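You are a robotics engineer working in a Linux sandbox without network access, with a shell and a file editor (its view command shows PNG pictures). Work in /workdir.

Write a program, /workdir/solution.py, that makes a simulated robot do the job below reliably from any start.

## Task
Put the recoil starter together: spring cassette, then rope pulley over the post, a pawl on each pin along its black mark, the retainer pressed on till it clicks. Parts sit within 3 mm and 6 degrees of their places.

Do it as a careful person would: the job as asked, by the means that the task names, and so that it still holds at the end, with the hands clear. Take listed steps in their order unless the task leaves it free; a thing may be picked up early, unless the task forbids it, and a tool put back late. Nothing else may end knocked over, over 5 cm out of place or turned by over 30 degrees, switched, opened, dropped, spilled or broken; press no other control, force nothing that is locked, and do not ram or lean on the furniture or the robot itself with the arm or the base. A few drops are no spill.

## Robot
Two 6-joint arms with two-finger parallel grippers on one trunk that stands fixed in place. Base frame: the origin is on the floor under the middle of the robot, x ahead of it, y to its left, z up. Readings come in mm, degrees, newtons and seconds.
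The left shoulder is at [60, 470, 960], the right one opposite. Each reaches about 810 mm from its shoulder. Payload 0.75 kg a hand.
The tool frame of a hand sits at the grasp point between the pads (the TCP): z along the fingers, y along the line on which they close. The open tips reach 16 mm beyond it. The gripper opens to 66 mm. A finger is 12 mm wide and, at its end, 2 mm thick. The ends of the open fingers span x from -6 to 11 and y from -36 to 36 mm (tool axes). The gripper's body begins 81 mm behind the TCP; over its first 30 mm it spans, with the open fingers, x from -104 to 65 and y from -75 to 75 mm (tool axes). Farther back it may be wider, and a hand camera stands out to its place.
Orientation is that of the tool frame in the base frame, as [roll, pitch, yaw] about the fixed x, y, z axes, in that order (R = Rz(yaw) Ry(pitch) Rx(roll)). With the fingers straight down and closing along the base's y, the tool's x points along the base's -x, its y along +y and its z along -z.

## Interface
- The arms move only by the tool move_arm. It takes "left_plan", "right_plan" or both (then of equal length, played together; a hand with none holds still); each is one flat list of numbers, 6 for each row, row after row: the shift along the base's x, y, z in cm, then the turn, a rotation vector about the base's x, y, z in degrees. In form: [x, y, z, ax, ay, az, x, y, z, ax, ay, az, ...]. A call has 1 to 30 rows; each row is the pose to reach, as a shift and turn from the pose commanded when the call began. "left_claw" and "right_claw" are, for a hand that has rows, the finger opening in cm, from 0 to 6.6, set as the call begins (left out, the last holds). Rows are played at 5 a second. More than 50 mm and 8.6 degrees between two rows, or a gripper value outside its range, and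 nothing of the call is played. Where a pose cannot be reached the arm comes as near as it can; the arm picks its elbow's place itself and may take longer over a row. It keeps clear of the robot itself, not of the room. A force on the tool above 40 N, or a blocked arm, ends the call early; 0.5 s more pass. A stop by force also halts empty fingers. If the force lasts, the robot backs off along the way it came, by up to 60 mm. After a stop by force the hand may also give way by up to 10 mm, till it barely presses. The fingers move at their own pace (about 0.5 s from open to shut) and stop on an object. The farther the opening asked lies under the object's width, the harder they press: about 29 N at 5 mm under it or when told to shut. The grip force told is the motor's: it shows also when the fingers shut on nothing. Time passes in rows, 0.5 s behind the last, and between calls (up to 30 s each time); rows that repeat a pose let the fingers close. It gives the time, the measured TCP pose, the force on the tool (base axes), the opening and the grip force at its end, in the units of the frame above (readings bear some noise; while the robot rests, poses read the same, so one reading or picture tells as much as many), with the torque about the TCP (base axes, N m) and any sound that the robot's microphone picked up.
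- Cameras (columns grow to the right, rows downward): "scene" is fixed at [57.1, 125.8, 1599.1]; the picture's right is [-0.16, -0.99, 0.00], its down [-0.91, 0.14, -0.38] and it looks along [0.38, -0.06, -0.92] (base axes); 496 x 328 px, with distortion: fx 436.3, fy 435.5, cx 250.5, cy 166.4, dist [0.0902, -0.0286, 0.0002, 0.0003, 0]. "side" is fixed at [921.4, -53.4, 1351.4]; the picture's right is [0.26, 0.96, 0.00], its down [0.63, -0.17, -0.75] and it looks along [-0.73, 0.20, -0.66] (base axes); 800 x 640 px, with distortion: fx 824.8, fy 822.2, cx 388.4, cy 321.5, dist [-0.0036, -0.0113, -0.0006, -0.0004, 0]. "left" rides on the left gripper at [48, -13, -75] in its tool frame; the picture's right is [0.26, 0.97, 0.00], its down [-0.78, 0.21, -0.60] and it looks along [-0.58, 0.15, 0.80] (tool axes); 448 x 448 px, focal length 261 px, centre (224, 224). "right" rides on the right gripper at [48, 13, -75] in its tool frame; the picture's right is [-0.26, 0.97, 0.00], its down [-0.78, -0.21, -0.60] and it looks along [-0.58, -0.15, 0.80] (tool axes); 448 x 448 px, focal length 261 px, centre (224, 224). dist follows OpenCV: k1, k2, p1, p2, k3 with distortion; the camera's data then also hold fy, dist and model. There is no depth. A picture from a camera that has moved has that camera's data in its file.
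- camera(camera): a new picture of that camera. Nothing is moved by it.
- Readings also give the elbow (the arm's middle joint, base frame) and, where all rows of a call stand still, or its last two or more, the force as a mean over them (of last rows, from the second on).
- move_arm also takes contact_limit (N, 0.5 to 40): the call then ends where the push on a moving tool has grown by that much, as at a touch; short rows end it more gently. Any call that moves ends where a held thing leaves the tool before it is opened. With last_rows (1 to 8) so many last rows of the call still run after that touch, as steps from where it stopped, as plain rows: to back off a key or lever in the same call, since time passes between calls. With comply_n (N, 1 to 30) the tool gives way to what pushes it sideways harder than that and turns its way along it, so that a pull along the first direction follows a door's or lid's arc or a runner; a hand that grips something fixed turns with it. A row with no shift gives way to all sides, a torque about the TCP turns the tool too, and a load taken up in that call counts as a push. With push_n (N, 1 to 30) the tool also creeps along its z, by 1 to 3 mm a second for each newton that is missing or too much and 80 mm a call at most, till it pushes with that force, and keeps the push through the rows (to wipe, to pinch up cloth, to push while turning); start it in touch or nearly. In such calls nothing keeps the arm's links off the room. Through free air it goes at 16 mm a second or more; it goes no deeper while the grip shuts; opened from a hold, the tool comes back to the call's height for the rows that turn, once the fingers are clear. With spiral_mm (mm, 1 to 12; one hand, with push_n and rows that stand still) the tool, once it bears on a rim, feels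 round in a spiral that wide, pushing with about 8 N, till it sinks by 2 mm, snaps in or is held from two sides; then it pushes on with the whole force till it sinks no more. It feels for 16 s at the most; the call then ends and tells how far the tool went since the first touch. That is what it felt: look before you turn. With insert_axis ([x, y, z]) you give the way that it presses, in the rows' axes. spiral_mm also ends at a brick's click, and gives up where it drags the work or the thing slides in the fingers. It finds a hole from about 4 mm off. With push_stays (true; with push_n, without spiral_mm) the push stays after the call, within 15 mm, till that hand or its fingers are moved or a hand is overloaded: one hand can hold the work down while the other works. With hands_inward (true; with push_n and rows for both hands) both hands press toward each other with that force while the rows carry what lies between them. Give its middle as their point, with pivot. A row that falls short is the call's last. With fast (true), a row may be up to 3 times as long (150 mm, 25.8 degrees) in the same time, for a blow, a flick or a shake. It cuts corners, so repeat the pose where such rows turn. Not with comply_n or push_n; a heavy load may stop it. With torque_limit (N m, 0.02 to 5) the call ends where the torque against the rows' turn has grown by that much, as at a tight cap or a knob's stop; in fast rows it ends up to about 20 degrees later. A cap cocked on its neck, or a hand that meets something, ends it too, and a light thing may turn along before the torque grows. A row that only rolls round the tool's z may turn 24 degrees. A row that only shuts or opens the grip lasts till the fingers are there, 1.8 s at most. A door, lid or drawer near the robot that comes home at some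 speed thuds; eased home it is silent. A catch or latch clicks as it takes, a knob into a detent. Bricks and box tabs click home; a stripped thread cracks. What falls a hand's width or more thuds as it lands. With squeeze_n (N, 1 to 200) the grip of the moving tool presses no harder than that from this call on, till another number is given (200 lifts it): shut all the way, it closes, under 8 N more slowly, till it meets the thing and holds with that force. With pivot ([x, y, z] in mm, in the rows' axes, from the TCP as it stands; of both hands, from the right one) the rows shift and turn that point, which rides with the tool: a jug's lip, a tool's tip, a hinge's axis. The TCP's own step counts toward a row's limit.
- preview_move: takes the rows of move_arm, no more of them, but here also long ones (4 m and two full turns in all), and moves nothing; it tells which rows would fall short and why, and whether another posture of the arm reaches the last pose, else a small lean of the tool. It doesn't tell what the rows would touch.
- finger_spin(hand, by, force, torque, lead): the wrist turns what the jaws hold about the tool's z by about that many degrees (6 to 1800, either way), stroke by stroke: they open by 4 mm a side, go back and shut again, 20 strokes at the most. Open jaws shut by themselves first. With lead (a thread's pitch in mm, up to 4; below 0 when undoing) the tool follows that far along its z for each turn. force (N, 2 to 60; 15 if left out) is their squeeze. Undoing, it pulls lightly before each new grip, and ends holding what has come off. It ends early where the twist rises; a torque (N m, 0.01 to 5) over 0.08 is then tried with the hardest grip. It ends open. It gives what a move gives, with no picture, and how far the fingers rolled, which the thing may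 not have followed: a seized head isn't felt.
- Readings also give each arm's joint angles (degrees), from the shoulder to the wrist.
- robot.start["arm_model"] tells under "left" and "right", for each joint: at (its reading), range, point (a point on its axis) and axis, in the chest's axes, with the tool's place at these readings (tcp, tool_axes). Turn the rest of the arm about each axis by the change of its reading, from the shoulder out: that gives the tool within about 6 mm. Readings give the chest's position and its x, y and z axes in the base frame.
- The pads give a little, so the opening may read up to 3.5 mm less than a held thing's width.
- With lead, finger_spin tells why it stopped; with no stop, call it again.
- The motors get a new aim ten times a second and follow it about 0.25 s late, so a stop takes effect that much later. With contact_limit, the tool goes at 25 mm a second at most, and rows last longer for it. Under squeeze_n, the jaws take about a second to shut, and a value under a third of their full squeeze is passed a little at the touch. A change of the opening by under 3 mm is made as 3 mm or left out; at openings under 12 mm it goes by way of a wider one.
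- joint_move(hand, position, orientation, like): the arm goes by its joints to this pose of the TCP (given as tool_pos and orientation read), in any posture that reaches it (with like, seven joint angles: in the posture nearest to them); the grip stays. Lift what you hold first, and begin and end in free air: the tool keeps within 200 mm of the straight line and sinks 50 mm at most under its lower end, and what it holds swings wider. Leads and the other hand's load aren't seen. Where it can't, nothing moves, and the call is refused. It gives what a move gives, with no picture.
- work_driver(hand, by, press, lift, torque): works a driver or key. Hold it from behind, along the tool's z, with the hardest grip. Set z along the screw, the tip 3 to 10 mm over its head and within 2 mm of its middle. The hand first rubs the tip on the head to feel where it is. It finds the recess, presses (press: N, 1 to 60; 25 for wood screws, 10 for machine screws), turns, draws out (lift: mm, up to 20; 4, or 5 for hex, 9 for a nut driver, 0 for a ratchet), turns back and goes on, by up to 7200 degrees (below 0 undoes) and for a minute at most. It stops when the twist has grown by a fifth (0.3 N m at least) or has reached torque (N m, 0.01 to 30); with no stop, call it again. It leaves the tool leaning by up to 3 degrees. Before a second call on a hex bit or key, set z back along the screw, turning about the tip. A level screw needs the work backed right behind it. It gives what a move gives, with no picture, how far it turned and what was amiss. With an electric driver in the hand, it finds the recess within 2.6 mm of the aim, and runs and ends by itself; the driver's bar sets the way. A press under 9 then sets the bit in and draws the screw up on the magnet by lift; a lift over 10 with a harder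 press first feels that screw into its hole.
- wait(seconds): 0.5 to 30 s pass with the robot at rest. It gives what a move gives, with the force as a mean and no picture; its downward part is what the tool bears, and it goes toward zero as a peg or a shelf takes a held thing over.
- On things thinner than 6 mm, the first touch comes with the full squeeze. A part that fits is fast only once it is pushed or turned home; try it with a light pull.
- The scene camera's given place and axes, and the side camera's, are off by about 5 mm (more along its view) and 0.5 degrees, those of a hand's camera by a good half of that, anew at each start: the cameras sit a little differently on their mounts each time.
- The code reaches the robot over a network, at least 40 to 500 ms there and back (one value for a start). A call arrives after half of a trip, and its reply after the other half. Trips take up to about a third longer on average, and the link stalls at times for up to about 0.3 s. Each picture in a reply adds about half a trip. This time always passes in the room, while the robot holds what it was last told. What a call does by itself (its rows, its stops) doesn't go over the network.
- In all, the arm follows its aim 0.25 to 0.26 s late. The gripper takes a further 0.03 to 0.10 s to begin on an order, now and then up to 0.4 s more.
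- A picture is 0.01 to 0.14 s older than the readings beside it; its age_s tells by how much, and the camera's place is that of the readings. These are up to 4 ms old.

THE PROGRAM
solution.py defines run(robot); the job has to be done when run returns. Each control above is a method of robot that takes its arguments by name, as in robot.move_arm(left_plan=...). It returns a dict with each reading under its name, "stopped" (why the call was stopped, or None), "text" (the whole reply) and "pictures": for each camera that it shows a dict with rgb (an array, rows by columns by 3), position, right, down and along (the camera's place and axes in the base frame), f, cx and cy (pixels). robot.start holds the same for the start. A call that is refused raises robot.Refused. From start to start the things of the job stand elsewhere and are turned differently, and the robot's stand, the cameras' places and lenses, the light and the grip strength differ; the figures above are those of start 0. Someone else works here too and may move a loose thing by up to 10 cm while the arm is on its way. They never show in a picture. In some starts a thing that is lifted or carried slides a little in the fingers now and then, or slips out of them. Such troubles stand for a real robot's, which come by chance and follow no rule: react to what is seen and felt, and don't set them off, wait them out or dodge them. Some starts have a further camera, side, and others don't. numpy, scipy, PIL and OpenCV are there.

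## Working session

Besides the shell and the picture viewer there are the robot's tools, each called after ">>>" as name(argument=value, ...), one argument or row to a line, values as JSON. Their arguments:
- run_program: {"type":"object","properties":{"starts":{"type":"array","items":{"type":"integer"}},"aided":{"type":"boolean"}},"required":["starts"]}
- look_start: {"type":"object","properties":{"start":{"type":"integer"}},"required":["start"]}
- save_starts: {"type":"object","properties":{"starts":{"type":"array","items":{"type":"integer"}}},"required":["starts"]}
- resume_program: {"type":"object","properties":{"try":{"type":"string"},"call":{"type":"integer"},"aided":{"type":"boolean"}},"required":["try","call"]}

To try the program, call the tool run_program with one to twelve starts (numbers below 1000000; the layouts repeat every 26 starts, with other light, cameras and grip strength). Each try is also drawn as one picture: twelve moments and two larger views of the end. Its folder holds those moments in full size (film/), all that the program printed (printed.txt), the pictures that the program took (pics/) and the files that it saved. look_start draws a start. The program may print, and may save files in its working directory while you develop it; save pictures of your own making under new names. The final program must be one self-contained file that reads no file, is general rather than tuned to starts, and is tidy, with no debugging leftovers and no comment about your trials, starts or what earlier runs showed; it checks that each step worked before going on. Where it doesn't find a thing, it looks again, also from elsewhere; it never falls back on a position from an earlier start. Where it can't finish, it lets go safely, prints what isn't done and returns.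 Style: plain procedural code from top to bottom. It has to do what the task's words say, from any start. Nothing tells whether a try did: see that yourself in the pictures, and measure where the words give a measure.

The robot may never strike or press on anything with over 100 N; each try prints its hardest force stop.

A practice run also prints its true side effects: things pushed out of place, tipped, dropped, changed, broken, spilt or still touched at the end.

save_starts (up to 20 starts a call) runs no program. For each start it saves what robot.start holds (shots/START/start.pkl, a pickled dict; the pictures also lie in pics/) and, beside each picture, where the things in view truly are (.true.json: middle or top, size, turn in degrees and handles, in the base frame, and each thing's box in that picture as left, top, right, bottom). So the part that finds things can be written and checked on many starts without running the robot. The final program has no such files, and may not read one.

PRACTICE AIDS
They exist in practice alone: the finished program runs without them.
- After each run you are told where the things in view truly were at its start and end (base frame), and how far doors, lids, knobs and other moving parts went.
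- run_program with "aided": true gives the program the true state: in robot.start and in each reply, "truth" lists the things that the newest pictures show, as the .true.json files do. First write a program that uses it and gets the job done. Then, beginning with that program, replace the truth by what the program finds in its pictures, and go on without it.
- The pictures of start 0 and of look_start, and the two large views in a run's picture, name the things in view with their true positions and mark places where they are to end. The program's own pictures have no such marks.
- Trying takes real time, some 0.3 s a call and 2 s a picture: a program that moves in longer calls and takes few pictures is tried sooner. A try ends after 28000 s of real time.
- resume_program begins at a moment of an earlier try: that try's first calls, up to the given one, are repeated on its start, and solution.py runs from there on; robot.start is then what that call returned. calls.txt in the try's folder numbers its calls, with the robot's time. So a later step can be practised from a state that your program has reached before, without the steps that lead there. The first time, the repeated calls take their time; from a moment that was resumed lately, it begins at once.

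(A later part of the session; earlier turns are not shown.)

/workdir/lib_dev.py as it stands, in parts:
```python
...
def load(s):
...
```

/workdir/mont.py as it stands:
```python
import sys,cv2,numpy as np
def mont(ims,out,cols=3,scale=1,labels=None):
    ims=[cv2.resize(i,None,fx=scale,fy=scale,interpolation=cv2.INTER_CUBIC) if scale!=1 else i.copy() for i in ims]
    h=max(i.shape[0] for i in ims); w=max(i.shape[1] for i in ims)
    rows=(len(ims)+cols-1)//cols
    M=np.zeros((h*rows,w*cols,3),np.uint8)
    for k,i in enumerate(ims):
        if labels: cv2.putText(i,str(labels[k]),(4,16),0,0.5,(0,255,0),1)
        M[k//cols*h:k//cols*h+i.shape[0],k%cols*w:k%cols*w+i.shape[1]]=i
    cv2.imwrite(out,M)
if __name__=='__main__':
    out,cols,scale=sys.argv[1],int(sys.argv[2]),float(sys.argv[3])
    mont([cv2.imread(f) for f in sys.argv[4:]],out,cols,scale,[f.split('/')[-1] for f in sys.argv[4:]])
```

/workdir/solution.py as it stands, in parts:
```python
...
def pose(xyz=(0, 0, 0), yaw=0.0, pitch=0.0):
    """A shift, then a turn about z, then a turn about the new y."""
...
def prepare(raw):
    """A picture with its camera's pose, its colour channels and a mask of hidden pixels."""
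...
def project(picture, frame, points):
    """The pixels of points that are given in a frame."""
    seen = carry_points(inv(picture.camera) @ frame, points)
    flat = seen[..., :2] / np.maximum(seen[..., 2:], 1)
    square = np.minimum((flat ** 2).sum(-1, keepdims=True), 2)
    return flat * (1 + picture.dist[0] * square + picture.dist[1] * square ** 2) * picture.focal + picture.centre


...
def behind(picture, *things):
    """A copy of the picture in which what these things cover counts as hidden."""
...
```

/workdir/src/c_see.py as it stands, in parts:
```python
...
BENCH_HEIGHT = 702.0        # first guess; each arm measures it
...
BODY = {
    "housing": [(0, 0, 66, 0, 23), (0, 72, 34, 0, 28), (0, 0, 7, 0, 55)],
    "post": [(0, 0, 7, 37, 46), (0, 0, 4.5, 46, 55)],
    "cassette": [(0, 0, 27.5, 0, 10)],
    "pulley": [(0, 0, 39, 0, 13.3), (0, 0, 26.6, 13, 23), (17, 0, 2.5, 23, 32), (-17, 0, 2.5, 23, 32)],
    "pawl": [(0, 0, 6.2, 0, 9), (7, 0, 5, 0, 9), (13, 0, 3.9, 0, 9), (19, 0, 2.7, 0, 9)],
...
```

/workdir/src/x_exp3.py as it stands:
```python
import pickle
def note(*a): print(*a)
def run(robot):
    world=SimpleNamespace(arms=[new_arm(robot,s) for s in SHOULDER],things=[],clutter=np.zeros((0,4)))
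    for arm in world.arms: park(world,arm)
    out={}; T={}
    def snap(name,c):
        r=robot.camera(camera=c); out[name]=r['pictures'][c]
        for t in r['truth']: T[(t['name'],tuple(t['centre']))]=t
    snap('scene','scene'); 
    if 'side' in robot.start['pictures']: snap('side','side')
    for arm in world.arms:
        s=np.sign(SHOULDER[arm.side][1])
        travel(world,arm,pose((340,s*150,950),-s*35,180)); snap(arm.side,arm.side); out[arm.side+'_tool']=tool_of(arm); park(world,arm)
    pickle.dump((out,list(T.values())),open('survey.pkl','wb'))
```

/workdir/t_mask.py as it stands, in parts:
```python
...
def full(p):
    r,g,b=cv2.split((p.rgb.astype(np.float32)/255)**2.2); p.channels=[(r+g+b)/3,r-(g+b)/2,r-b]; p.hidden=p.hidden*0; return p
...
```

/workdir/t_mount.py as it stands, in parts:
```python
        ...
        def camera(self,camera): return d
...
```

>>> run_program(
  starts=[35,38,39,40,41,42,43,44,45,46,47,48],
  aided=true,
)

```text
start 35: the program ran to its end; ended at 49 s after 15 calls; force stops 0; side effects: none; picture: runs/011_start35/film.png
truly, at the start (base frame, mm): starter housing middle [485.0, 149.0, 729.0], turned -47.0 degrees; spring cassette middle [454.0, 307.0, 707.0], turned -83.0 degrees; rope pulley middle [351.0, 224.0, 718.0], turned -19.0 degrees; starter pawl middle [370.0, 95.0, 706.0], turned -168.0 degrees; starter pawl middle [563.0, -19.0, 706.0], turned -112.0 degrees; retainer middle [336.0, 358.0, 709.0], turned 96.0 degrees; fuel bottle cap middle [495.0, 424.0, 886.0], turned -45.0 degrees; fuel bottle middle [495.0, 424.0, 797.0], turned -45.0 degrees; funnel middle [608.0, 339.0, 752.0], turned -45.0 degrees; hose clips carton middle [686.0, 184.0, 737.0], turned -31.0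 degrees
truly, at the end (base frame, mm): starter housing middle [485.0, 149.0, 729.0], turned -47.0 degrees; spring cassette middle [454.0, 307.0, 707.0], turned -83.0 degrees; rope pulley middle [351.0, 224.0, 718.0], turned -19.0 degrees; starter pawl middle [370.0, 95.0, 706.0], turned -168.0 degrees; starter pawl middle [563.0, -19.0, 706.0], turned -112.0 degrees; retainer middle [336.0, 358.0, 709.0], turned 96.0 degrees; fuel bottle cap middle [495.0, 424.0, 886.0], turned -45.0 degrees; fuel bottle middle [495.0, 424.0, 797.0], turned -45.0 degrees; index card middle [495.0, 707.0, 703.0], turned -39.0 degrees

start 38: the program ran to its end; ended at 45 s after 14 calls; force stops 0; side effects: none; picture: runs/011_start38/film.png
truly, at the start (base frame, mm): starter housing middle [499.0, -124.0, 729.0], turned 38.0 degrees; spring cassette middle [435.0, 223.0, 707.0], turned 137.0 degrees; rope pulley middle [377.0, 97.0, 718.0], turned 124.0 degrees; starter pawl middle [553.0, 131.0, 706.0], turned 101.0 degrees; starter pawl middle [528.0, 76.0, 706.0], turned 129.0 degrees; retainer middle [572.0, -29.0, 709.0], turned 37.0 degrees; fuel bottle cap middle [530.0, 318.0, 886.0], turned -45.0 degrees; fuel bottle middle [530.0, 318.0, 797.0], turned -45.0 degrees; funnel middle [643.0, 233.0, 752.0], turned -45.0 degrees
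truly, at the end (base frame, mm): starter housing middle [499.0, -124.0, 729.0], turned 38.0 degrees; spring cassette middle [435.0, 223.0, 707.0], turned 137.0 degrees; rope pulley middle [377.0, 97.0, 718.0], turned 124.0 degrees; starter pawl middle [553.0, 131.0, 706.0], turned 101.0 degrees; starter pawl middle [528.0, 76.0, 706.0], turned 129.0 degrees; retainer middle [572.0, -29.0, 709.0], turned 37.0 degrees; fuel bottle cap middle [530.0, 318.0, 886.0], turned -45.0 degrees; index card middle [530.0, 601.0, 703.0], turned -39.0 degrees; fuel bottle middle [530.0, 318.0, 797.0], turned -45.0 degrees

start 39: the program ran to its end; ended at 44 s after 15 calls; force stops 0; side effects: none; picture: runs/011_start39/film.png
truly, at the start (base frame, mm): starter housing middle [455.0, 186.0, 729.0], turned -45.0 degrees; spring cassette middle [433.0, 359.0, 707.0], turned 103.0 degrees; rope pulley middle [343.0, 277.0, 718.0], turned 123.0 degrees; starter pawl middle [547.0, 146.0, 706.0], turned 43.0 degrees; starter pawl middle [456.0, -58.0, 706.0], turned 129.0 degrees; retainer middle [452.0, 20.0, 709.0], turned -52.0 degrees; fuel bottle cap middle [460.0, 460.0, 886.0], turned -45.0 degrees; fuel bottle middle [460.0, 460.0, 797.0], turned -45.0 degrees; funnel middle [573.0, 375.0, 752.0], turned -45.0 degrees; hose clips carton middle [651.0, 219.0, 737.0], turned -31.0 degrees
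truly, at the end (base frame, mm): starter housing middle [455.0, 186.0, 729.0], turned -45.0 degrees; spring cassette middle [433.0, 359.0, 707.0], turned 103.0 degrees; rope pulley middle [343.0, 277.0, 718.0], turned 123.0 degrees; starter pawl middle [547.0, 146.0, 706.0], turned 43.0 degrees; starter pawl middle [456.0, -58.0, 706.0], turned 129.0 degrees; retainer middle [452.0, 20.0, 709.0], turned -52.0 degrees; fuel bottle cap middle [460.0, 460.0, 886.0], turned -45.0 degrees; fuel bottle middle [460.0, 460.0, 797.0], turned -45.0 degrees; parts scale tare button middle [629.0, 565.0, 721.0], slid to -0.0 (shut 0.0, open 2.0); funnel middle [573.0, 375.0, 752.0], turned -45.0 degrees
truly, parts that move: parts scale tare button slides from 0 (shut) to 2 (open) mm: -0 at the start, -0 to -0 on the way, -0 at the end

start 40: the program ran to its end; ended at 42 s after 14 calls; force stops 0; side effects: none; picture: runs/011_start40/film.png
truly, at the start (base frame, mm): starter housing middle [402.0, -50.0, 729.0], turned 32.0 degrees; spring cassette middle [437.0, 129.0, 707.0], turned -6.0 degrees; rope pulley middle [309.0, 160.0, 718.0], turned -51.0 degrees; starter pawl middle [559.0, -58.0, 706.0], turned 132.0 degrees; starter pawl middle [513.0, 53.0, 706.0], turned -77.0 degrees; retainer middle [466.0, -193.0, 709.0], turned 112.0 degrees; fuel bottle cap middle [460.0, 318.0, 886.0], turned -45.0 degrees; fuel bottle middle [460.0, 318.0, 797.0], turned -45.0 degrees; funnel middle [573.0, 233.0, 752.0], turned -45.0 degrees; hose clips carton middle [651.0, 78.0, 737.0], turned -31.0 degrees; parts scale tare button middle [629.0, 424.0, 721.0], slid to -0.0 (shut 0.0, open 2.0)
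truly, at the end (base frame, mm): starter housing middle [402.0, -50.0, 729.0], turned 32.0 degrees; spring cassette middle [437.0, 129.0, 707.0], turned -6.0 degrees; rope pulley middle [309.0, 160.0, 718.0], turned -51.0 degrees; starter pawl middle [559.0, -58.0, 706.0], turned 132.0 degrees; starter pawl middle [513.0, 53.0, 706.0], turned -77.0 degrees; retainer middle [466.0, -193.0, 709.0], turned 112.0 degrees; fuel bottle cap middle [460.0, 318.0, 886.0], turned -45.0 degrees; index card middle [460.0, 601.0, 703.0], turned -39.0 degrees; ink pad middle [382.0, 763.0, 710.0], turned -45.0 degrees; fuel bottle middle [460.0, 318.0, 797.0], turned -45.0 degrees
truly, parts that move: parts scale tare button slides from 0 (shut) to 2 (open) mm: -0 at the start, -0 to -0 on the way, -0 at the end

start 41: the program ran to its end; ended at 48 s after 14 calls; force stops 0; side effects: none; picture: runs/011_start41/film.png
truly, at the start (base frame, mm): starter housing middle [403.0, -40.0, 729.0], turned -90.0 degrees; spring cassette middle [468.0, 128.0, 707.0], turned -77.0 degrees; rope pulley middle [269.0, 71.0, 718.0], turned 91.0 degrees; starter pawl middle [409.0, -144.0, 706.0], turned -41.0 degrees; starter pawl middle [529.0, 47.0, 706.0], turned -173.0 degrees; retainer middle [261.0, -68.0, 709.0], turned 137.0 degrees; fuel bottle cap middle [600.0, 150.0, 886.0], turned -90.0 degrees; fuel bottle middle [600.0, 150.0, 797.0], turned -90.0 degrees; hose clips carton middle [565.0, -155.0, 737.0], turned -76.0 degrees; funnel middle [620.0, 10.0, 752.0], turned -90.0 degrees
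truly, at the end (base frame, mm): starter housing middle [403.0, -40.0, 729.0], turned -90.0 degrees; spring cassette middle [468.0, 128.0, 707.0], turned -77.0 degrees; rope pulley middle [269.0, 71.0, 718.0], turned 91.0 degrees; starter pawl middle [409.0, -144.0, 706.0], turned -41.0 degrees; starter pawl middle [529.0, 47.0, 706.0], turned -173.0 degrees; retainer middle [261.0, -68.0, 709.0], turned 137.0 degrees; spark plugs carton middle [565.0, 725.0, 729.0], turned -99.0 degrees

start 42: the program ran to its end; ended at 49 s after 15 calls; force stops 0; side effects: none; picture: runs/011_start42/film.png
truly, at the start (base frame, mm): starter housing middle [444.0, 116.0, 729.0], turned -46.0 degrees; spring cassette middle [233.0, 141.0, 707.0], turned -94.0 degrees; rope pulley middle [380.0, -25.0, 718.0], turned -58.0 degrees; starter pawl middle [346.0, 245.0, 706.0], turned 161.0 degrees; starter pawl middle [500.0, 17.0, 706.0], turned 107.0 degrees; retainer middle [565.0, 62.0, 709.0], turned -123.0 degrees; fuel bottle cap middle [460.0, 389.0, 886.0], turned -45.0 degrees; fuel bottle middle [460.0, 389.0, 797.0], turned -45.0 degrees; funnel middle [573.0, 304.0, 752.0], turned -45.0 degrees; hose clips carton middle [651.0, 148.0, 737.0], turned -31.0 degrees
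truly, at the end (base frame, mm): starter housing middle [444.0, 116.0, 729.0], turned -46.0 degrees; spring cassette middle [233.0, 141.0, 707.0], turned -94.0 degrees; rope pulley middle [380.0, -25.0, 718.0], turned -58.0 degrees; starter pawl middle [346.0, 245.0, 706.0], turned 161.0 degrees; starter pawl middle [500.0, 17.0, 706.0], turned 107.0 degrees; retainer middle [565.0, 62.0, 709.0], turned -123.0 degrees; fuel bottle cap middle [460.0, 389.0, 886.0], turned -45.0 degrees; fuel bottle middle [460.0, 389.0, 797.0], turned -45.0 degrees; index card middle [460.0, 672.0, 703.0], turned -39.0 degrees; parts scale tare button middle [629.0, 494.0, 721.0], slid to -0.0 (shut 0.0, open 2.0); ink pad middle [382.0, 834.0, 710.0], turned -45.0 degrees
truly, parts that move: parts scale tare button slides from 0 (shut) to 2 (open) mm: -0 at the start, -0 to -0 on the way, -0 at the end

start 43: the program ran to its end; ended at 47 s after 15 calls; force stops 0; side effects: none; picture: runs/011_start43/film.png
truly, at the start (base frame, mm): starter housing middle [499.0, 3.0, 729.0], turned -132.0 degrees; spring cassette middle [336.0, 215.0, 707.0], turned 85.0 degrees; rope pulley middle [389.0, 119.0, 718.0], turned -45.0 degrees; starter pawl middle [382.0, -100.0, 706.0], turned 41.0 degrees; starter pawl middle [501.0, -136.0, 706.0], turned -175.0 degrees; retainer middle [621.0, -62.0, 709.0], turned -146.0 degrees; fuel bottle cap middle [460.0, 318.0, 886.0], turned -45.0 degrees; fuel bottle middle [460.0, 318.0, 797.0], turned -45.0 degrees; funnel middle [573.0, 233.0, 752.0], turned -45.0 degrees; hose clips carton middle [651.0, 78.0, 737.0], turned -31.0 degrees; parts scale tare button middle [629.0, 424.0, 721.0], slid to -0.0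 (shut 0.0, open 2.0)
truly, at the end (base frame, mm): starter housing middle [499.0, 3.0, 729.0], turned -132.0 degrees; spring cassette middle [336.0, 215.0, 707.0], turned 85.0 degrees; rope pulley middle [389.0, 119.0, 718.0], turned -45.0 degrees; starter pawl middle [382.0, -100.0, 706.0], turned 41.0 degrees; starter pawl middle [501.0, -136.0, 706.0], turned -175.0 degrees; retainer middle [621.0, -62.0, 709.0], turned -146.0 degrees; fuel bottle cap middle [460.0, 318.0, 886.0], turned -45.0 degrees; index card middle [460.0, 601.0, 703.0], turned -39.0 degrees; fuel bottle middle [460.0, 318.0, 797.0], turned -45.0 degrees; ink pad middle [382.0, 763.0, 710.0], turned -45.0 degrees
truly, parts that move: parts scale tare button slides from 0 (shut) to 2 (open) mm: -0 at the start, -0 to -0 on the way, -0 at the end

start 44: the program ran to its end; ended at 43 s after 15 calls; force stops 0; side effects: none; picture: runs/011_start44/film.png
truly, at the start (base frame, mm): starter housing middle [490.0, 80.0, 729.0], turned -45.0 degrees; spring cassette middle [388.0, 253.0, 707.0], turned -135.0 degrees; rope pulley middle [331.0, 172.0, 718.0], turned -24.0 degrees; starter pawl middle [481.0, -142.0, 706.0], turned -95.0 degrees; starter pawl middle [267.0, 55.0, 706.0], turned -104.0 degrees; retainer middle [365.0, 16.0, 709.0], turned -17.0 degrees; fuel bottle cap middle [495.0, 354.0, 886.0], turned -45.0 degrees; fuel bottle middle [495.0, 354.0, 797.0], turned -45.0 degrees; funnel middle [608.0, 269.0, 752.0], turned -45.0 degrees; parts scale tare button middle [664.0, 459.0, 721.0], slid to -0.0 (shut 0.0, open 2.0)
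truly, at the end (base frame, mm): starter housing middle [490.0, 80.0, 729.0], turned -45.0 degrees; spring cassette middle [388.0, 253.0, 707.0], turned -135.0 degrees; rope pulley middle [331.0, 172.0, 718.0], turned -24.0 degrees; starter pawl middle [481.0, -142.0, 706.0], turned -95.0 degrees; starter pawl middle [267.0, 55.0, 706.0], turned -104.0 degrees; retainer middle [365.0, 16.0, 709.0], turned -17.0 degrees; fuel bottle cap middle [495.0, 354.0, 886.0], turned -45.0 degrees; fuel bottle middle [495.0, 354.0, 797.0], turned -45.0 degrees
truly, parts that move: parts scale tare button slides from 0 (shut) to 2 (open) mm: -0 at the start, -0 to -0 on the way, -0 at the end

start 45: the program ran to its end; ended at 46 s after 15 calls; force stops 0; side effects: none; picture: runs/011_start45/film.png
truly, at the start (base frame, mm): starter housing middle [435.0, 108.0, 729.0], turned -59.0 degrees; spring cassette middle [591.0, 54.0, 707.0], turned -47.0 degrees; rope pulley middle [270.0, 317.0, 718.0], turned -132.0 degrees; starter pawl middle [378.0, -15.0, 706.0], turned 22.0 degrees; starter pawl middle [419.0, -76.0, 706.0], turned -125.0 degrees; retainer middle [579.0, -30.0, 709.0], turned -44.0 degrees; fuel bottle cap middle [460.0, 389.0, 886.0], turned -45.0 degrees; fuel bottle middle [460.0, 389.0, 797.0], turned -45.0 degrees; funnel middle [573.0, 304.0, 752.0], turned -45.0 degrees; hose clips carton middle [651.0, 148.0, 737.0], turned -31.0 degrees
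truly, at the end (base frame, mm): starter housing middle [435.0, 108.0, 729.0], turned -59.0 degrees; spring cassette middle [591.0, 54.0, 707.0], turned -47.0 degrees; rope pulley middle [270.0, 317.0, 718.0], turned -132.0 degrees; starter pawl middle [378.0, -15.0, 706.0], turned 22.0 degrees; starter pawl middle [419.0, -76.0, 706.0], turned -125.0 degrees; retainer middle [579.0, -30.0, 709.0], turned -44.0 degrees; fuel bottle cap middle [460.0, 389.0, 886.0], turned -45.0 degrees; fuel bottle middle [460.0, 389.0, 797.0], turned -45.0 degrees

start 46: the program ran to its end; ended at 44 s after 14 calls; force stops 0; side effects: none; picture: runs/011_start46/film.png
truly, at the start (base frame, mm): starter housing middle [444.0, 28.0, 729.0], turned 20.0 degrees; spring cassette middle [342.0, 284.0, 707.0], turned 145.0 degrees; rope pulley middle [285.0, 136.0, 718.0], turned 43.0 degrees; starter pawl middle [390.0, 213.0, 706.0], turned 150.0 degrees; starter pawl middle [266.0, 0.0, 706.0], turned -36.0 degrees; retainer middle [411.0, -137.0, 709.0], turned -145.0 degrees; fuel bottle cap middle [424.0, 354.0, 886.0], turned -45.0 degrees; fuel bottle middle [424.0, 354.0, 797.0], turned -45.0 degrees; funnel middle [537.0, 269.0, 752.0], turned -45.0 degrees; hose clips carton middle [615.0, 113.0, 737.0], turned -31.0 degrees
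truly, at the end (base frame, mm): starter housing middle [444.0, 28.0, 729.0], turned 20.0 degrees; spring cassette middle [342.0, 284.0, 707.0], turned 145.0 degrees; rope pulley middle [285.0, 136.0, 718.0], turned 43.0 degrees; starter pawl middle [390.0, 213.0, 706.0], turned 150.0 degrees; starter pawl middle [266.0, 0.0, 706.0], turned -36.0 degrees; retainer middle [411.0, -137.0, 709.0], turned -145.0 degrees; fuel bottle cap middle [424.0, 354.0, 886.0], turned -45.0 degrees; fuel bottle middle [424.0, 354.0, 797.0], turned -45.0 degrees; index card middle [424.0, 636.0, 703.0], turned -39.0 degrees; ink pad middle [346.0, 799.0, 710.0], turned -45.0 degrees; parts scale tare button middle [593.0, 459.0, 721.0], slid to -0.0 (shut 0.0, open 2.0); parts scale middle [615.0, 559.0, 711.0], turned -45.0 degrees
truly, parts that move: parts scale tare button slides from 0 (shut) to 2 (open) mm: -0 at the start, -0 to -0 on the way, -0 at the end

start 47: the program ran to its end; ended at 44 s after 15 calls; force stops 0; side effects: none; picture: runs/011_start47/film.png
truly, at the start (base frame, mm): starter housing middle [502.0, 143.0, 729.0], turned -44.0 degrees; spring cassette middle [339.0, 145.0, 707.0], turned 70.0 degrees; rope pulley middle [453.0, -25.0, 718.0], turned 61.0 degrees; starter pawl middle [556.0, 19.0, 706.0], turned 141.0 degrees; starter pawl middle [550.0, 58.0, 706.0], turned 119.0 degrees; retainer middle [404.0, 284.0, 709.0], turned 173.0 degrees; fuel bottle cap middle [495.0, 424.0, 886.0], turned -45.0 degrees; fuel bottle middle [495.0, 424.0, 797.0], turned -45.0 degrees; funnel middle [608.0, 340.0, 752.0], turned -45.0 degrees; hose clips carton middle [686.0, 184.0, 737.0], turned -31.0 degrees
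truly, at the end (base frame, mm): starter housing middle [502.0, 143.0, 729.0], turned -44.0 degrees; spring cassette middle [339.0, 145.0, 707.0], turned 70.0 degrees; rope pulley middle [453.0, -25.0, 718.0], turned 61.0 degrees; starter pawl middle [556.0, 19.0, 706.0], turned 141.0 degrees; starter pawl middle [550.0, 58.0, 706.0], turned 119.0 degrees; retainer middle [404.0, 284.0, 709.0], turned 173.0 degrees; fuel bottle cap middle [495.0, 424.0, 886.0], turned -45.0 degrees; fuel bottle middle [495.0, 424.0, 797.0], turned -45.0 degrees

start 48: the program ran to its end; ended at 49 s after 15 calls; force stops 0; side effects: none; picture: runs/011_start48/film.png
truly, at the start (base frame, mm): starter housing middle [429.0, 52.0, 729.0], turned -49.0 degrees; spring cassette middle [316.0, 272.0, 707.0], turned 40.0 degrees; rope pulley middle [352.0, 162.0, 718.0], turned -59.0 degrees; starter pawl middle [329.0, -12.0, 706.0], turned 38.0 degrees; starter pawl middle [560.0, 22.0, 706.0], turned 61.0 degrees; retainer middle [434.0, -127.0, 709.0], turned 166.0 degrees; fuel bottle cap middle [424.0, 354.0, 886.0], turned -45.0 degrees; fuel bottle middle [424.0, 354.0, 797.0], turned -45.0 degrees; funnel middle [537.0, 269.0, 752.0], turned -45.0 degrees; parts scale tare button middle [593.0, 459.0, 721.0], slid to -0.0 (shut 0.0, open 2.0); hose clips carton middle [615.0, 113.0, 737.0], turned -31.0 degrees; measuring jug middle [778.0, 326.0, 774.0], turned 55.0 degrees; parts scale middle [615.0, 559.0, 711.0], turned -45.0 degrees; index card middle [424.0, 637.0, 703.0], turned -39.0 degrees
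truly, at the end (base frame, mm): starter housing middle [429.0, 52.0, 729.0], turned -49.0 degrees; spring cassette middle [316.0, 272.0, 707.0], turned 40.0 degrees; rope pulley middle [352.0, 162.0, 718.0], turned -59.0 degrees; starter pawl middle [329.0, -12.0, 706.0], turned 38.0 degrees; starter pawl middle [560.0, 22.0, 706.0], turned 61.0 degrees; retainer middle [434.0, -127.0, 709.0], turned 166.0 degrees; fuel bottle cap middle [424.0, 354.0, 886.0], turned -45.0 degrees; fuel bottle middle [424.0, 354.0, 797.0], turned -45.0 degrees; index card middle [424.0, 637.0, 703.0], turned -39.0 degrees; ink pad middle [346.0, 799.0, 710.0], turned -45.0 degrees; parts scale tare button middle [593.0, 459.0, 721.0], slid to -0.0 (shut 0.0, open 2.0); parts scale middle [615.0, 559.0, 711.0], turned -45.0 degrees
truly, parts that move: parts scale tare button slides from 0 (shut) to 2 (open) mm: -0 at the start, -0 to -0 on the way, -0 at the end
```

```bash
cd /workdir && cat > sv.py <<'EOF'
import glob,pickle,numpy as np,cv2
import solution as s
from mont import mont
NM={'starter housing':'housing','spring cassette':'cassette','rope pulley':'pulley','starter pawl':'pawl','retainer':'retainer','fuel bottle':'bottle','funnel':'funnel','hose clips carton':'carton'}
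def surveys():
    for f in sorted(glob.glob('runs/01[01]_start*/survey.pkl'),key=lambda f:int(f.split('start')[1].split('/')[0])):
        o,T=pickle.load(open(f,'rb')); yield int(f.split('start')[1].split('/')[0]),o,T
def truepose(t):
    n=NM[t['name']]; c=np.array(t['centre'],float); c[2]=702; T=s.pose(c,t['yaw'])
    if n=='housing': T=T@s.pose([0,-10.5,0])
    if n=='pawl': T=T@s.pose([0,-7.5,0],90)
    return n,T
if __name__=='__main__':
    ims=[];lab=[]
    for k,o,T in surveys():
        p=s.prepare(o['scene']); X=np.stack(np.broadcast_arrays(np.arange(800,150,-2.5)[:,None],np.arange(520,-330,-2.5)[None],712),-1)
        U=s.project(p,np.eye(4),X).astype(np.float32); ims.append(cv2.remap(p.rgb,U,None,cv2.INTER_CUBIC)[:,:,::-1].copy()); lab.append(f"{k} {'side' in o}")
    mont(ims,'pics/m.png',5,1,lab)
EOF
python sv.py
```

```text
(no output)
```

View /workdir/pics/m.png

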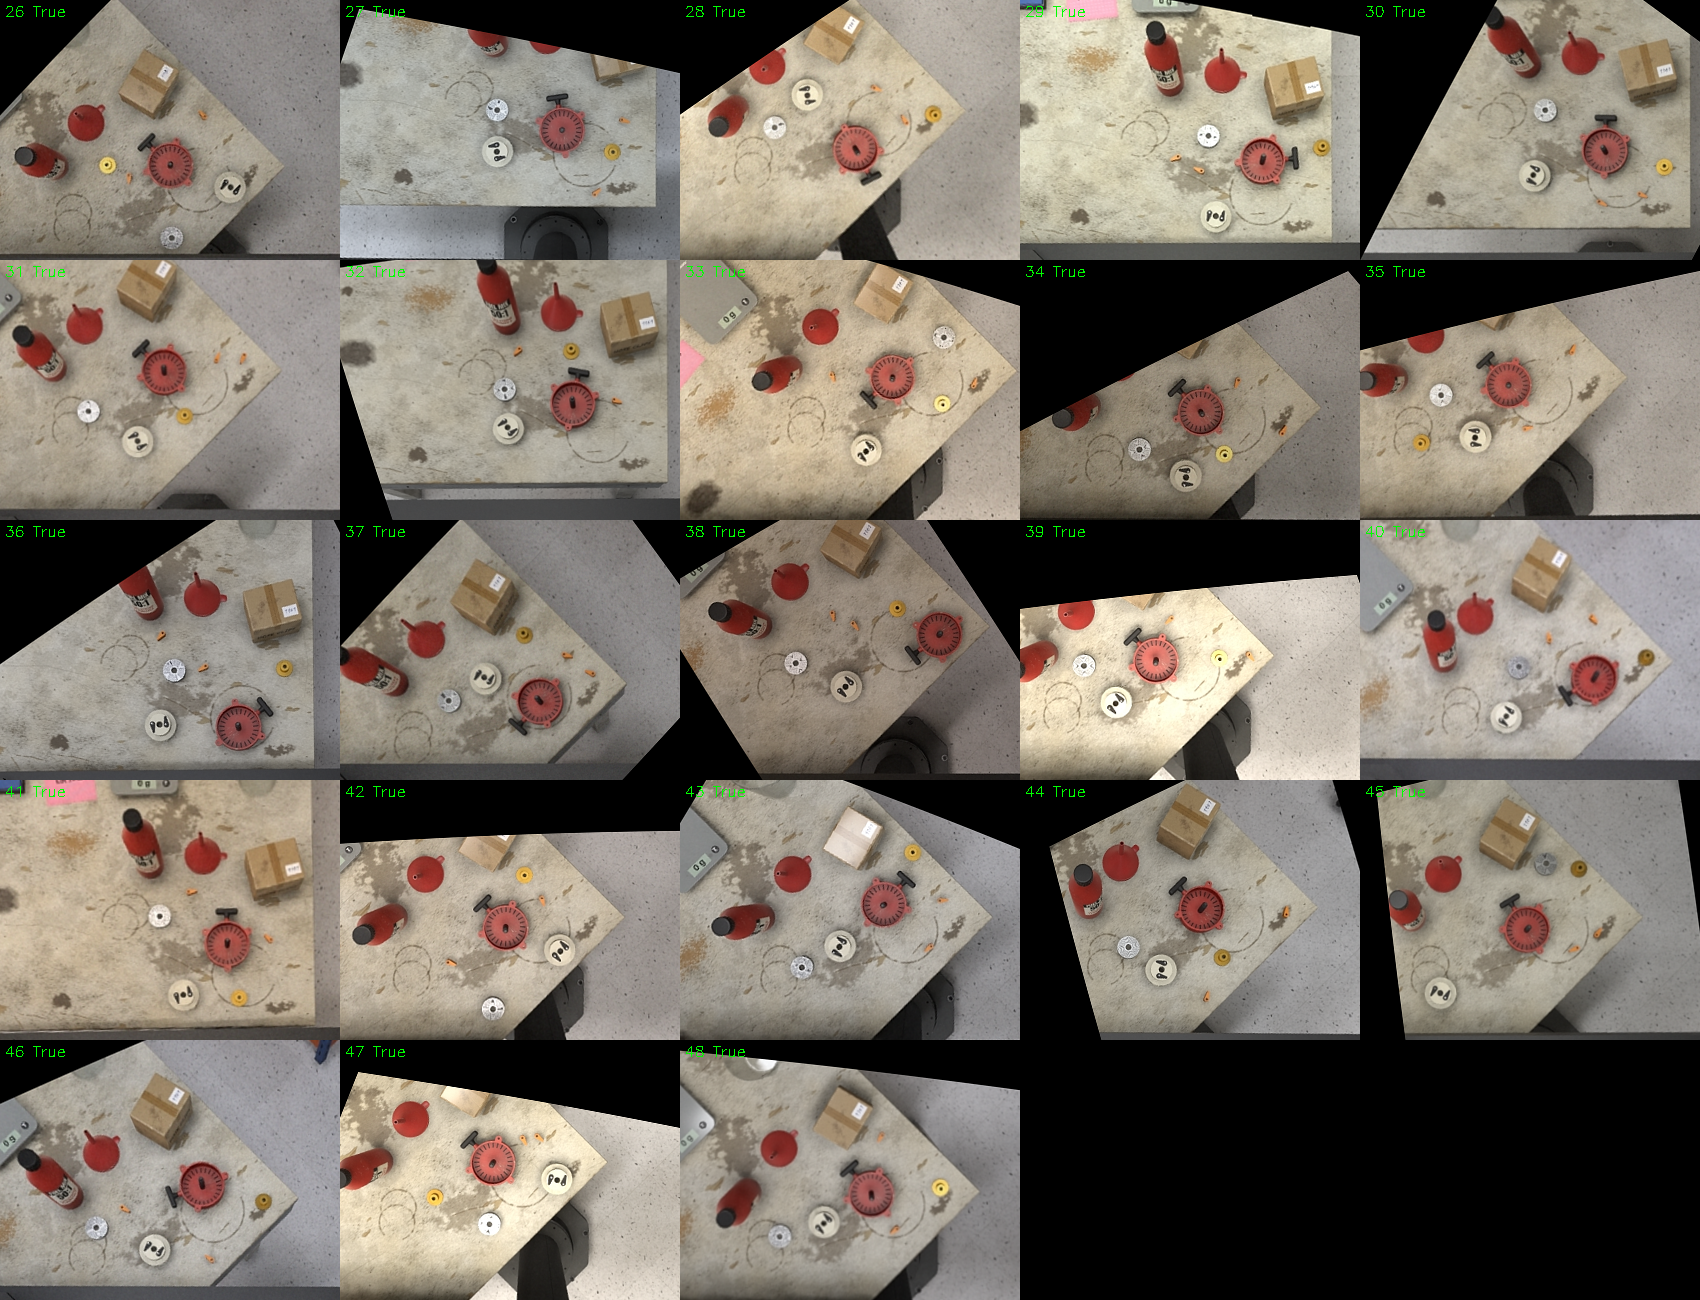

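```bash
cd /workdir && cat > src/d_find.py <<'EOF'
# ------------------------------------------------------------------ finding things

CELL = 2.0
GRID = np.stack(np.meshgrid(np.arange(160, 820, CELL), np.arange(-440, 560, CELL), indexing="ij"), -1)


def plan_view(picture, height):
    """What lies at a height over the bench, as seen from above: its lightness, its redness and
    its blueness, each against the usual value, and the share of it that the picture shows."""
    points = np.dstack([GRID, np.full(GRID.shape[:2], BENCH_HEIGHT + height)])
    pixels = project(picture, np.eye(4), points).astype(np.float32)
    sight = points - picture.camera[:3, 3]
    shown = cv2.remap(1 - picture.hidden, pixels, None, cv2.INTER_NEAREST) > 0
    shown &= (sight @ picture.camera[:3, 2] > 40) & (-sight[..., 2] > 0.35 * norm(sight, axis=2))
    blur = 0.9 * picture.focal[0] / (picture.camera[2, 3] - BENCH_HEIGHT)
    colours = np.log(cv2.GaussianBlur(picture.rgb.astype(np.float32), (0, 0), blur) + 4)
    red, green, blue = cv2.split(cv2.remap(colours, pixels, None, cv2.INTER_LINEAR))
    layers = [(red + green + blue) / 3, red - green, blue - green]
    if shown.any():
        layers = [layer - np.median(layer[shown]) for layer in layers]
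    return [layer * shown for layer in layers] + [shown.astype(np.float32)]


def stencil(radius):
    steps = CELL * np.arange(-(radius // CELL), radius // CELL + 1)
    return np.stack(np.meshgrid(steps, steps, indexing="ij"), -1)


def ring_mean(layer, inner, outer):
    distance = norm(stencil(outer), axis=2)
    kernel = (distance >= inner) & (distance <= outer)
    return cv2.filter2D(layer, -1, kernel / kernel.sum())


def ramp(layer, low, high):
    return np.clip((layer - low) / (high - low), 0, 1)


def stands_out(layer, inner, outer, gap):
    """By how much a ring or disc exceeds its surroundings, even their higher parts."""
    around = [ring_mean(value, outer + gap, outer + gap + 8) for value in (layer, layer ** 2)]
    return ring_mean(layer, inner, outer) - around[0] - 0.7 * np.sqrt(np.maximum(around[1] - around[0] ** 2, 0))


def likeness(picture, kind):
    """How much each spot of the bench looks like a kind of thing; about 1 for a clear one."""
    light, red, blue, shown = plan_view(picture, {"housing": 14, "pulley": 23}.get(kind, 7))
    if kind == "housing":
        paint = ramp(red + blue.clip(max=0), 0.1, 0.35) + 0.3 * (1 - shown)
        return (ring_mean(paint, 14, 44) * ring_mean(paint, 44, 58) - ring_mean(paint, 70, 82)) / 0.8
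    if kind == "retainer":
        return stands_out(ramp(-blue - red.clip(min=0), 0, 0.4), 8, 18, 8) / 0.7
    if kind == "pawl":
        return stands_out(ramp(np.minimum(1.5 * red, -blue), 0, 0.5), 0, 6, 11) / 0.6
    if kind == "cassette":
        steel = stands_out((blue - red).clip(-0.05, 0.2), 9, 24, 8) / 0.1
        return np.minimum(steel, 1) * (0.4 + 0.6 * ramp(ring_mean(light, 11, 20) - ring_mean(light, 0, 5), -0.05, 0.2))
    spots, light = stencil(26), light.clip(-1, 0.5)
    inside = norm(spots, axis=2) <= 26
    spread = np.sqrt(np.maximum(ring_mean(light ** 2, 0, 26) - ring_mean(light, 0, 26) ** 2, 0) + 0.02)
    best = 0
    for yaw in range(0, 180, 15):
        marks = [(0, 0, 7.6)] + [(*(pose(yaw=yaw) @ pin @ (x, 0, 0, 1))[:2], radius)
                                 for pin in PINS for x, _, radius, _, _ in BODY["pawl"]]
        white = np.min([norm(spots - (x, y), axis=2) > radius for x, y, radius in marks], 0)
        kernel = inside * (white - white[inside].mean()) / white[inside].std() / inside.sum()
        best = np.maximum(best, cv2.filter2D(light, -1, kernel))
    return best / spread / 0.7


def peaks(scores, spacing, least, count=4):
    """The best spots of a map, in their order, as pairs of score and place."""
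    scores, found = scores.copy(), []
    while len(found) < count and scores.max() > least:
        spot = GRID.reshape(-1, 2)[scores.argmax()]
        found.append((scores.max(), spot))
        scores[norm(GRID - spot, axis=2) < spacing] = 0
    return found
EOF
cd src; cat a_geo.py b_move.py c_see.py d_find.py e_plan.py x_exp3.py > ../solution.py; cd ..
cat > t_find.py <<'EOF'
from sv import *
import sys,time
np.set_printoptions(precision=2,suppress=True,linewidth=200)
cams=sys.argv[1].split(','); kinds=sys.argv[2].split(',')
for cam in cams:
  for kind in kinds:
    R=[];t0=time.time()
    for k,o,T in surveys():
        p=s.prepare(o[cam]); P=[truepose(t) for t in T if t['name'] in NM]
        tr=[(F@s.pose((5 if n=='pawl' else 0,0,0)))[:2,3] for n,F in P if n==kind]
        pk=s.peaks(s.likeness(p,kind),25,0.05,6); lim=25 if cam in('scene','side') else 50
        fal=[(sc,x) for sc,x in pk if min([np.linalg.norm(x-y) for y in tr]+[999])>lim]
        for y in tr:
            u=s.project(p,np.eye(4),[*y,707]); 
            if (u<15).any() or (u>np.array(p.rgb.shape[1::-1])-15).any(): continue
            c=[(sc,np.linalg.norm(x-y)) for sc,x in pk if np.linalg.norm(x-y)<=lim] or [(0,0)]
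            f=fal[0] if fal else (0,np.zeros(2))
            R.append((k,*max(c),f[0]))
            if max(c)[0]<f[0]+.15: print('   ',cam,kind,k,'true %.2f false %.2f'%(max(c)[0],f[0]),f[1],[n for n,F in P if np.linalg.norm(F[:2,3]-f[1])<80],y)
    R=np.array(R); print(cam,kind,len(R),'true pct',np.percentile(R[:,1],[0,10,50]),'err',np.percentile(R[:,2],[50,100]),'false',np.percentile(R[:,3],[50,90,100]),'t',round((time.time()-t0)/23,2))
EOF
python t_find.py scene,side housing,cassette,pulley,pawl,retainer
```

```text
scene housing 23 true pct [1.16 1.18 1.21] err [ 6.5  13.44] false [0.43 0.47 0.59] t 0.08
scene cassette 23 true pct [0.87 1.   1.  ] err [ 8.6  15.62] false [0.49 0.66 0.71] t 0.09
scene pulley 23 true pct [1.1  1.12 1.18] err [ 6.32 12.08] false [0.71 0.78 0.8 ] t 0.17
scene pawl 46 true pct [0.8  0.89 1.1 ] err [ 6.93 17.31] false [0.53 0.69 0.81] t 0.07
scene retainer 23 true pct [0.78 1.29 1.34] err [ 7.28 13.04] false [0.12 0.15 0.2 ] t 0.08
side housing 23 true pct [1.11 1.12 1.18] err [ 5.23 17.87] false [0.52 0.6  0.77] t 0.09
    side cassette 26 true 0.68 false 0.67 [196. 242.] [] [209.  95.]
    side cassette 36 true 1.00 false 0.90 [542. 264.] [] [437.  88.]
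    side cassette 46 true 1.00 false 0.89 [258. 422.] [] [342. 284.]
    side cassette 47 true 0.34 false 0.43 [814. -66.] [] [339. 145.]
side cassette 23 true pct [0.34 0.82 1.  ] err [ 8.25 14.56] false [0.5 0.8 0.9] t 0.1
side pulley 23 true pct [1.1  1.11 1.18] err [ 5.1  20.62] false [0.75 0.79 0.81] t 0.17
    side pawl 33 true 0.00 false 1.12 [540. 132.] ['pawl'] [513.32 136.94]
side pawl 46 true pct [0.   1.24 1.46] err [ 4.7  21.37] false [0.81 0.91 1.12] t 0.08
    side retainer 33 true 0.00 false 1.37 [ 470. -144.] ['pawl', 'retainer'] [ 445. -142.]
side retainer 23 true pct [0.   1.34 1.38] err [ 3.61 13.42] false [0.14 0.25 1.37] t 0.08
```

```bash
cd /workdir && python t_find.py left,right housing,cassette,pulley,pawl,retainer | cut -c1-150 | grep -v "true 0.00" | head -50; cat > t_find2.py <<'EOF'
from sv import *
np.set_printoptions(precision=2,suppress=True,linewidth=200)
L=pickle.load(open('runs/008_start9/log.pkl','rb'))
for e in L:
    if e[0].split('_')[0] in('see','over'):
        k=e[0].split('_')[1]; print(e[0],[(round(float(a),2),b) for a,b in s.peaks(s.likeness(e[2],k),25,.3)])
EOF
python t_find2.py
```

```text
    left housing 36 true 0.43 false 0.83 [748. 122.] [] [291.54 -70.73]
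left housing 23 true pct [0.   0.   1.16] err [10.15 24.34] false [0.29 0.84 0.94] t 0.06
    left cassette 33 true 0.56 false 0.47 [ 818. -440.] [] [ 614. -144.]
    left cassette 45 true 0.45 false 0.72 [ 456. -264.] [] [591.  54.]
    left cassette 46 true 0.67 false 0.62 [ 458. -278.] [] [342. 284.]
left cassette 20 true pct [0.45 0.66 1.  ] err [14.23 29.43] false [0.5  0.65 0.72] t 0.07
    left pulley 40 true 1.02 false 0.87 [ 806. -202.] [] [309. 160.]
    left pulley 47 true 0.73 false 0.75 [ 806. -132.] [] [453. -25.]
left pulley 21 true pct [0.   0.   1.11] err [ 9.43 24.08] false [0.79 0.84 0.87] t 0.15
    left pawl 39 true 0.61 false 0.89 [686. -14.] [] [457.94 -56.43]
    left pawl 44 true 0.71 false 0.90 [382.  26.] ['retainer'] [ 478.51 -141.78]
left pawl 45 true pct [0.   0.   1.47] err [12.37 43.38] false [0.82 0.9  1.14] t 0.06
left retainer 20 true pct [0.   0.   1.33] err [ 7.67 34.83] false [0.21 0.3  0.36] t 0.07
    right housing 34 true 0.13 false 0.09 [466.  20.] ['housing', 'pawl'] [412.58  72.58]
    right housing 35 true 0.21 false 0.10 [532. 100.] ['housing'] [477.32 141.84]
    right housing 41 true 0.60 false 0.66 [636.  40.] ['funnel'] [392.5 -40. ]
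    right housing 45 true 0.07 false 0.05 [482.  64.] ['housing'] [426.   102.59]
    right housing 47 true 0.30 false 0.16 [542. 160.] ['housing'] [494.71 135.45]
right housing 23 true pct [0.   0.   0.74] err [14.32 32.5 ] false [0.17 0.68 0.86] t 0.06
    right cassette 32 true 0.29 false 0.24 [348. 146.] ['pulley'] [474. 106.]
    right cassette 33 true 0.45 false 0.33 [ 606. -376.] [] [ 614. -144.]
    right cassette 41 true 0.10 false 0.64 [ 632. -180.] ['carton'] [468. 128.]
right cassette 12 true pct [0.   0.   0.19] err [ 6.62 37.34] false [0.28 0.42 0.64] t 0.07
    right pulley 42 true 0.72 false 0.74 [ 252. -116.] [] [380. -25.]
right pulley 13 true pct [0. 0. 0.] err [ 0.   48.51] false [0.77 0.81 0.81] t 0.14
right pawl 43 true pct [0.   1.27 1.46] err [12.82 33.8 ] false [0.84 1.   1.03] t 0.05
right retainer 20 true pct [0.   1.14 1.34] err [11.43 38.08] false [0.17 0.23 0.24] t 0.06
see_cassette [(1.0, array([452., 302.]))]
over_cassette [(0.97, array([454., 304.]))]
see_pulley [(1.13, array([352., 218.])), (0.73, array([416.,  -8.])), (0.72, array([400.,  14.])), (0.66, array([432., -28.]))]
over_pulley [(1.11, array([350., 220.])), (0.66, array([460., -76.])), (0.63, array([528.,   4.])), (0.62, array([448., 100.]))]
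see_pawl [(1.57, array([370.,  90.])), (1.26, array([560., -30.])), (0.6, array([738.,  68.])), (0.57, array([692., 188.]))]
over_pawl [(1.6, array([368.,  90.])), (0.36, array([482., 194.])), (0.32, array([662., 224.]))]
see_pawl [(1.45, array([560., -26.])), (1.01, array([654.,  -2.])), (0.5, array([664., 148.])), (0.39, array([ 772., -108.]))]
see_retainer [(1.38, array([334., 354.]))]
over_retainer [(1.37, array([334., 356.]))]
```

```bash
cd /workdir && cat > t_clut.py <<'EOF'
from sv import *
import sys,time
from solution import *
np.set_printoptions(precision=2,suppress=True,linewidth=200)
def clutter_maps(picture, housing):
    foot,middle,top=(plan_view(behind(picture,('housing',housing)),h) for h in (6,72,194))
    def paint(v): return ramp(v[1]+v[2].clip(max=0),.1,.35)
    def card(v): return ramp(v[1]-v[2],.05,.3)*(1-paint(v))
    def dark(v): return ramp(-v[0],.3,.8)
    def mean(layer,v,a,b): return ring_mean((2*layer-1)*v[3],a,b)
    shoulder=plan_view(picture,135)
    bottle=(mean(np.maximum(paint(foot),dark(foot)),foot,0,32)+mean(np.maximum(paint(shoulder),dark(shoulder)),shoulder,0,32)+mean(paint(shoulder),shoulder,20,32)+mean(paint(foot),foot,20,32)+mean(dark(top)*(1-paint(top)),top,0,16))/5
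    funnel=(mean(paint(foot),foot,0,34)+mean(paint(foot),foot,34,44)-mean(paint(foot),foot,52,62)-1*ring_mean(foot[3],52,62))/2
    carton=(mean(card(foot),foot,0,52)+mean(card(middle),middle,0,52))/2
    return dict(bottle=bottle,funnel=funnel,carton=carton)
if __name__=='__main__':
  W=dict(scene=1,side=float(sys.argv[1]),left=float(sys.argv[2]),right=float(sys.argv[2]))
  from lib_dev import load
  for k,o,T in surveys():
    P=dict(truepose(t) for t in T+load(k%26)[1] if t['name'] in NM); M={}
    for c,w in W.items():
        if w:
            for n,m in clutter_maps(prepare(o[c]),P['housing']).items(): M[n]=M.get(n,0)+w*m
    out=f'{k} '
    for n in M:
        pk=peaks(M[n],100,-.2,2)
        out+=f'| {n} '+' '.join(f"{a:5.2f}/{norm(b-P[n][:2,3]) if n in P else -1:3.0f}" for a,b in pk).ljust(20)
    print(out)
EOF
python t_clut.py 0 0
```

```text
26 | bottle  0.54/  6  0.40/300 | funnel  0.96/  6  0.49/159 | carton  0.77/ 13  0.34/500 
27 | bottle  0.40/289  0.34/ 18 | funnel  0.35/146  0.25/ 12 | carton  0.21/ 23  0.11/486 
28 | bottle  0.86/  4  0.58/145 | funnel  0.79/  9  0.41/160 | carton  0.88/ 13  0.26/487 
29 | bottle  0.56/  8  0.40/338 | funnel  0.92/  4  0.74/163 | carton  0.86/ 12  0.00/257 
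30 | bottle  0.64/ 12  0.40/329 | funnel  0.93/ 13  0.75/196 | carton  0.72/ 15  0.00/747 
31 | bottle  0.50/  1  0.40/290 | funnel  0.94/  7  0.68/144 | carton  0.91/ 12  0.16/ 92 
32 | bottle  0.63/  3  0.40/313 | funnel  0.92/ 12  0.83/187 | carton  0.88/ 21  0.00/235 
33 | bottle  0.76/  5  0.56/141 | funnel  0.96/ 10  0.38/162 | carton  0.32/ -1  0.02/ -1 
34 | bottle  0.65/  8  0.40/262 | funnel  0.28/143  0.04/  6 | carton  0.43/519  0.15/ 13 
35 | bottle  0.50/ 18  0.44/135 | funnel  0.58/ 19  0.41/173 | carton  0.11/  8  0.00/228 
36 | bottle  0.40/419  0.38/ 53 | funnel  0.92/ 13  0.56/178 | carton  0.84/ 16  0.00/633 
37 | bottle  0.57/  9  0.40/ 96 | funnel  0.93/  4  0.85/180 | carton  0.91/  4  0.00/606 
38 | bottle  0.66/ 13  0.40/446 | funnel  0.96/ 14  0.61/171 | carton  0.73/ 16  0.03/533 
39 | bottle  0.76/  7  0.40/151 | funnel  0.84/  9  0.42/181 | carton  0.13/ 17  0.00/665 
40 | bottle  0.67/  7  0.40/385 | funnel  0.94/  9  0.54/112 | carton  0.90/ 15  0.00/279 
41 | bottle  0.58/ 12  0.43/257 | funnel  0.93/  8  0.71/164 | carton  0.86/ 12  0.00/197 
42 | bottle  0.75/  1  0.51/152 | funnel  0.96/  7  0.45/185 | carton  0.25/ 21  0.06/490 
43 | bottle  0.72/  2  0.40/329 | funnel  0.96/  9  0.55/190 | carton  0.00/170  0.00/518 
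44 | bottle  0.69/  8  0.40/273 | funnel  0.96/ 10  0.46/117 | carton  0.91/ 16  0.00/399 
45 | bottle  0.40/284  0.37/117 | funnel  0.96/  9  0.34/140 | carton  0.91/ 11  0.00/619 
46 | bottle  0.54/ 17  0.40/345 | funnel  0.93/ 17  0.80/155 | carton  0.90/ 23  0.00/369 
47 | bottle  0.75/  3  0.40/285 | funnel  0.96/  6  0.54/195 | carton  0.01/ 41  0.00/192 
48 | bottle  0.87/  4  0.52/155 | funnel  0.96/  8  0.52/163 | carton  0.63/ 14  0.12/528 
```

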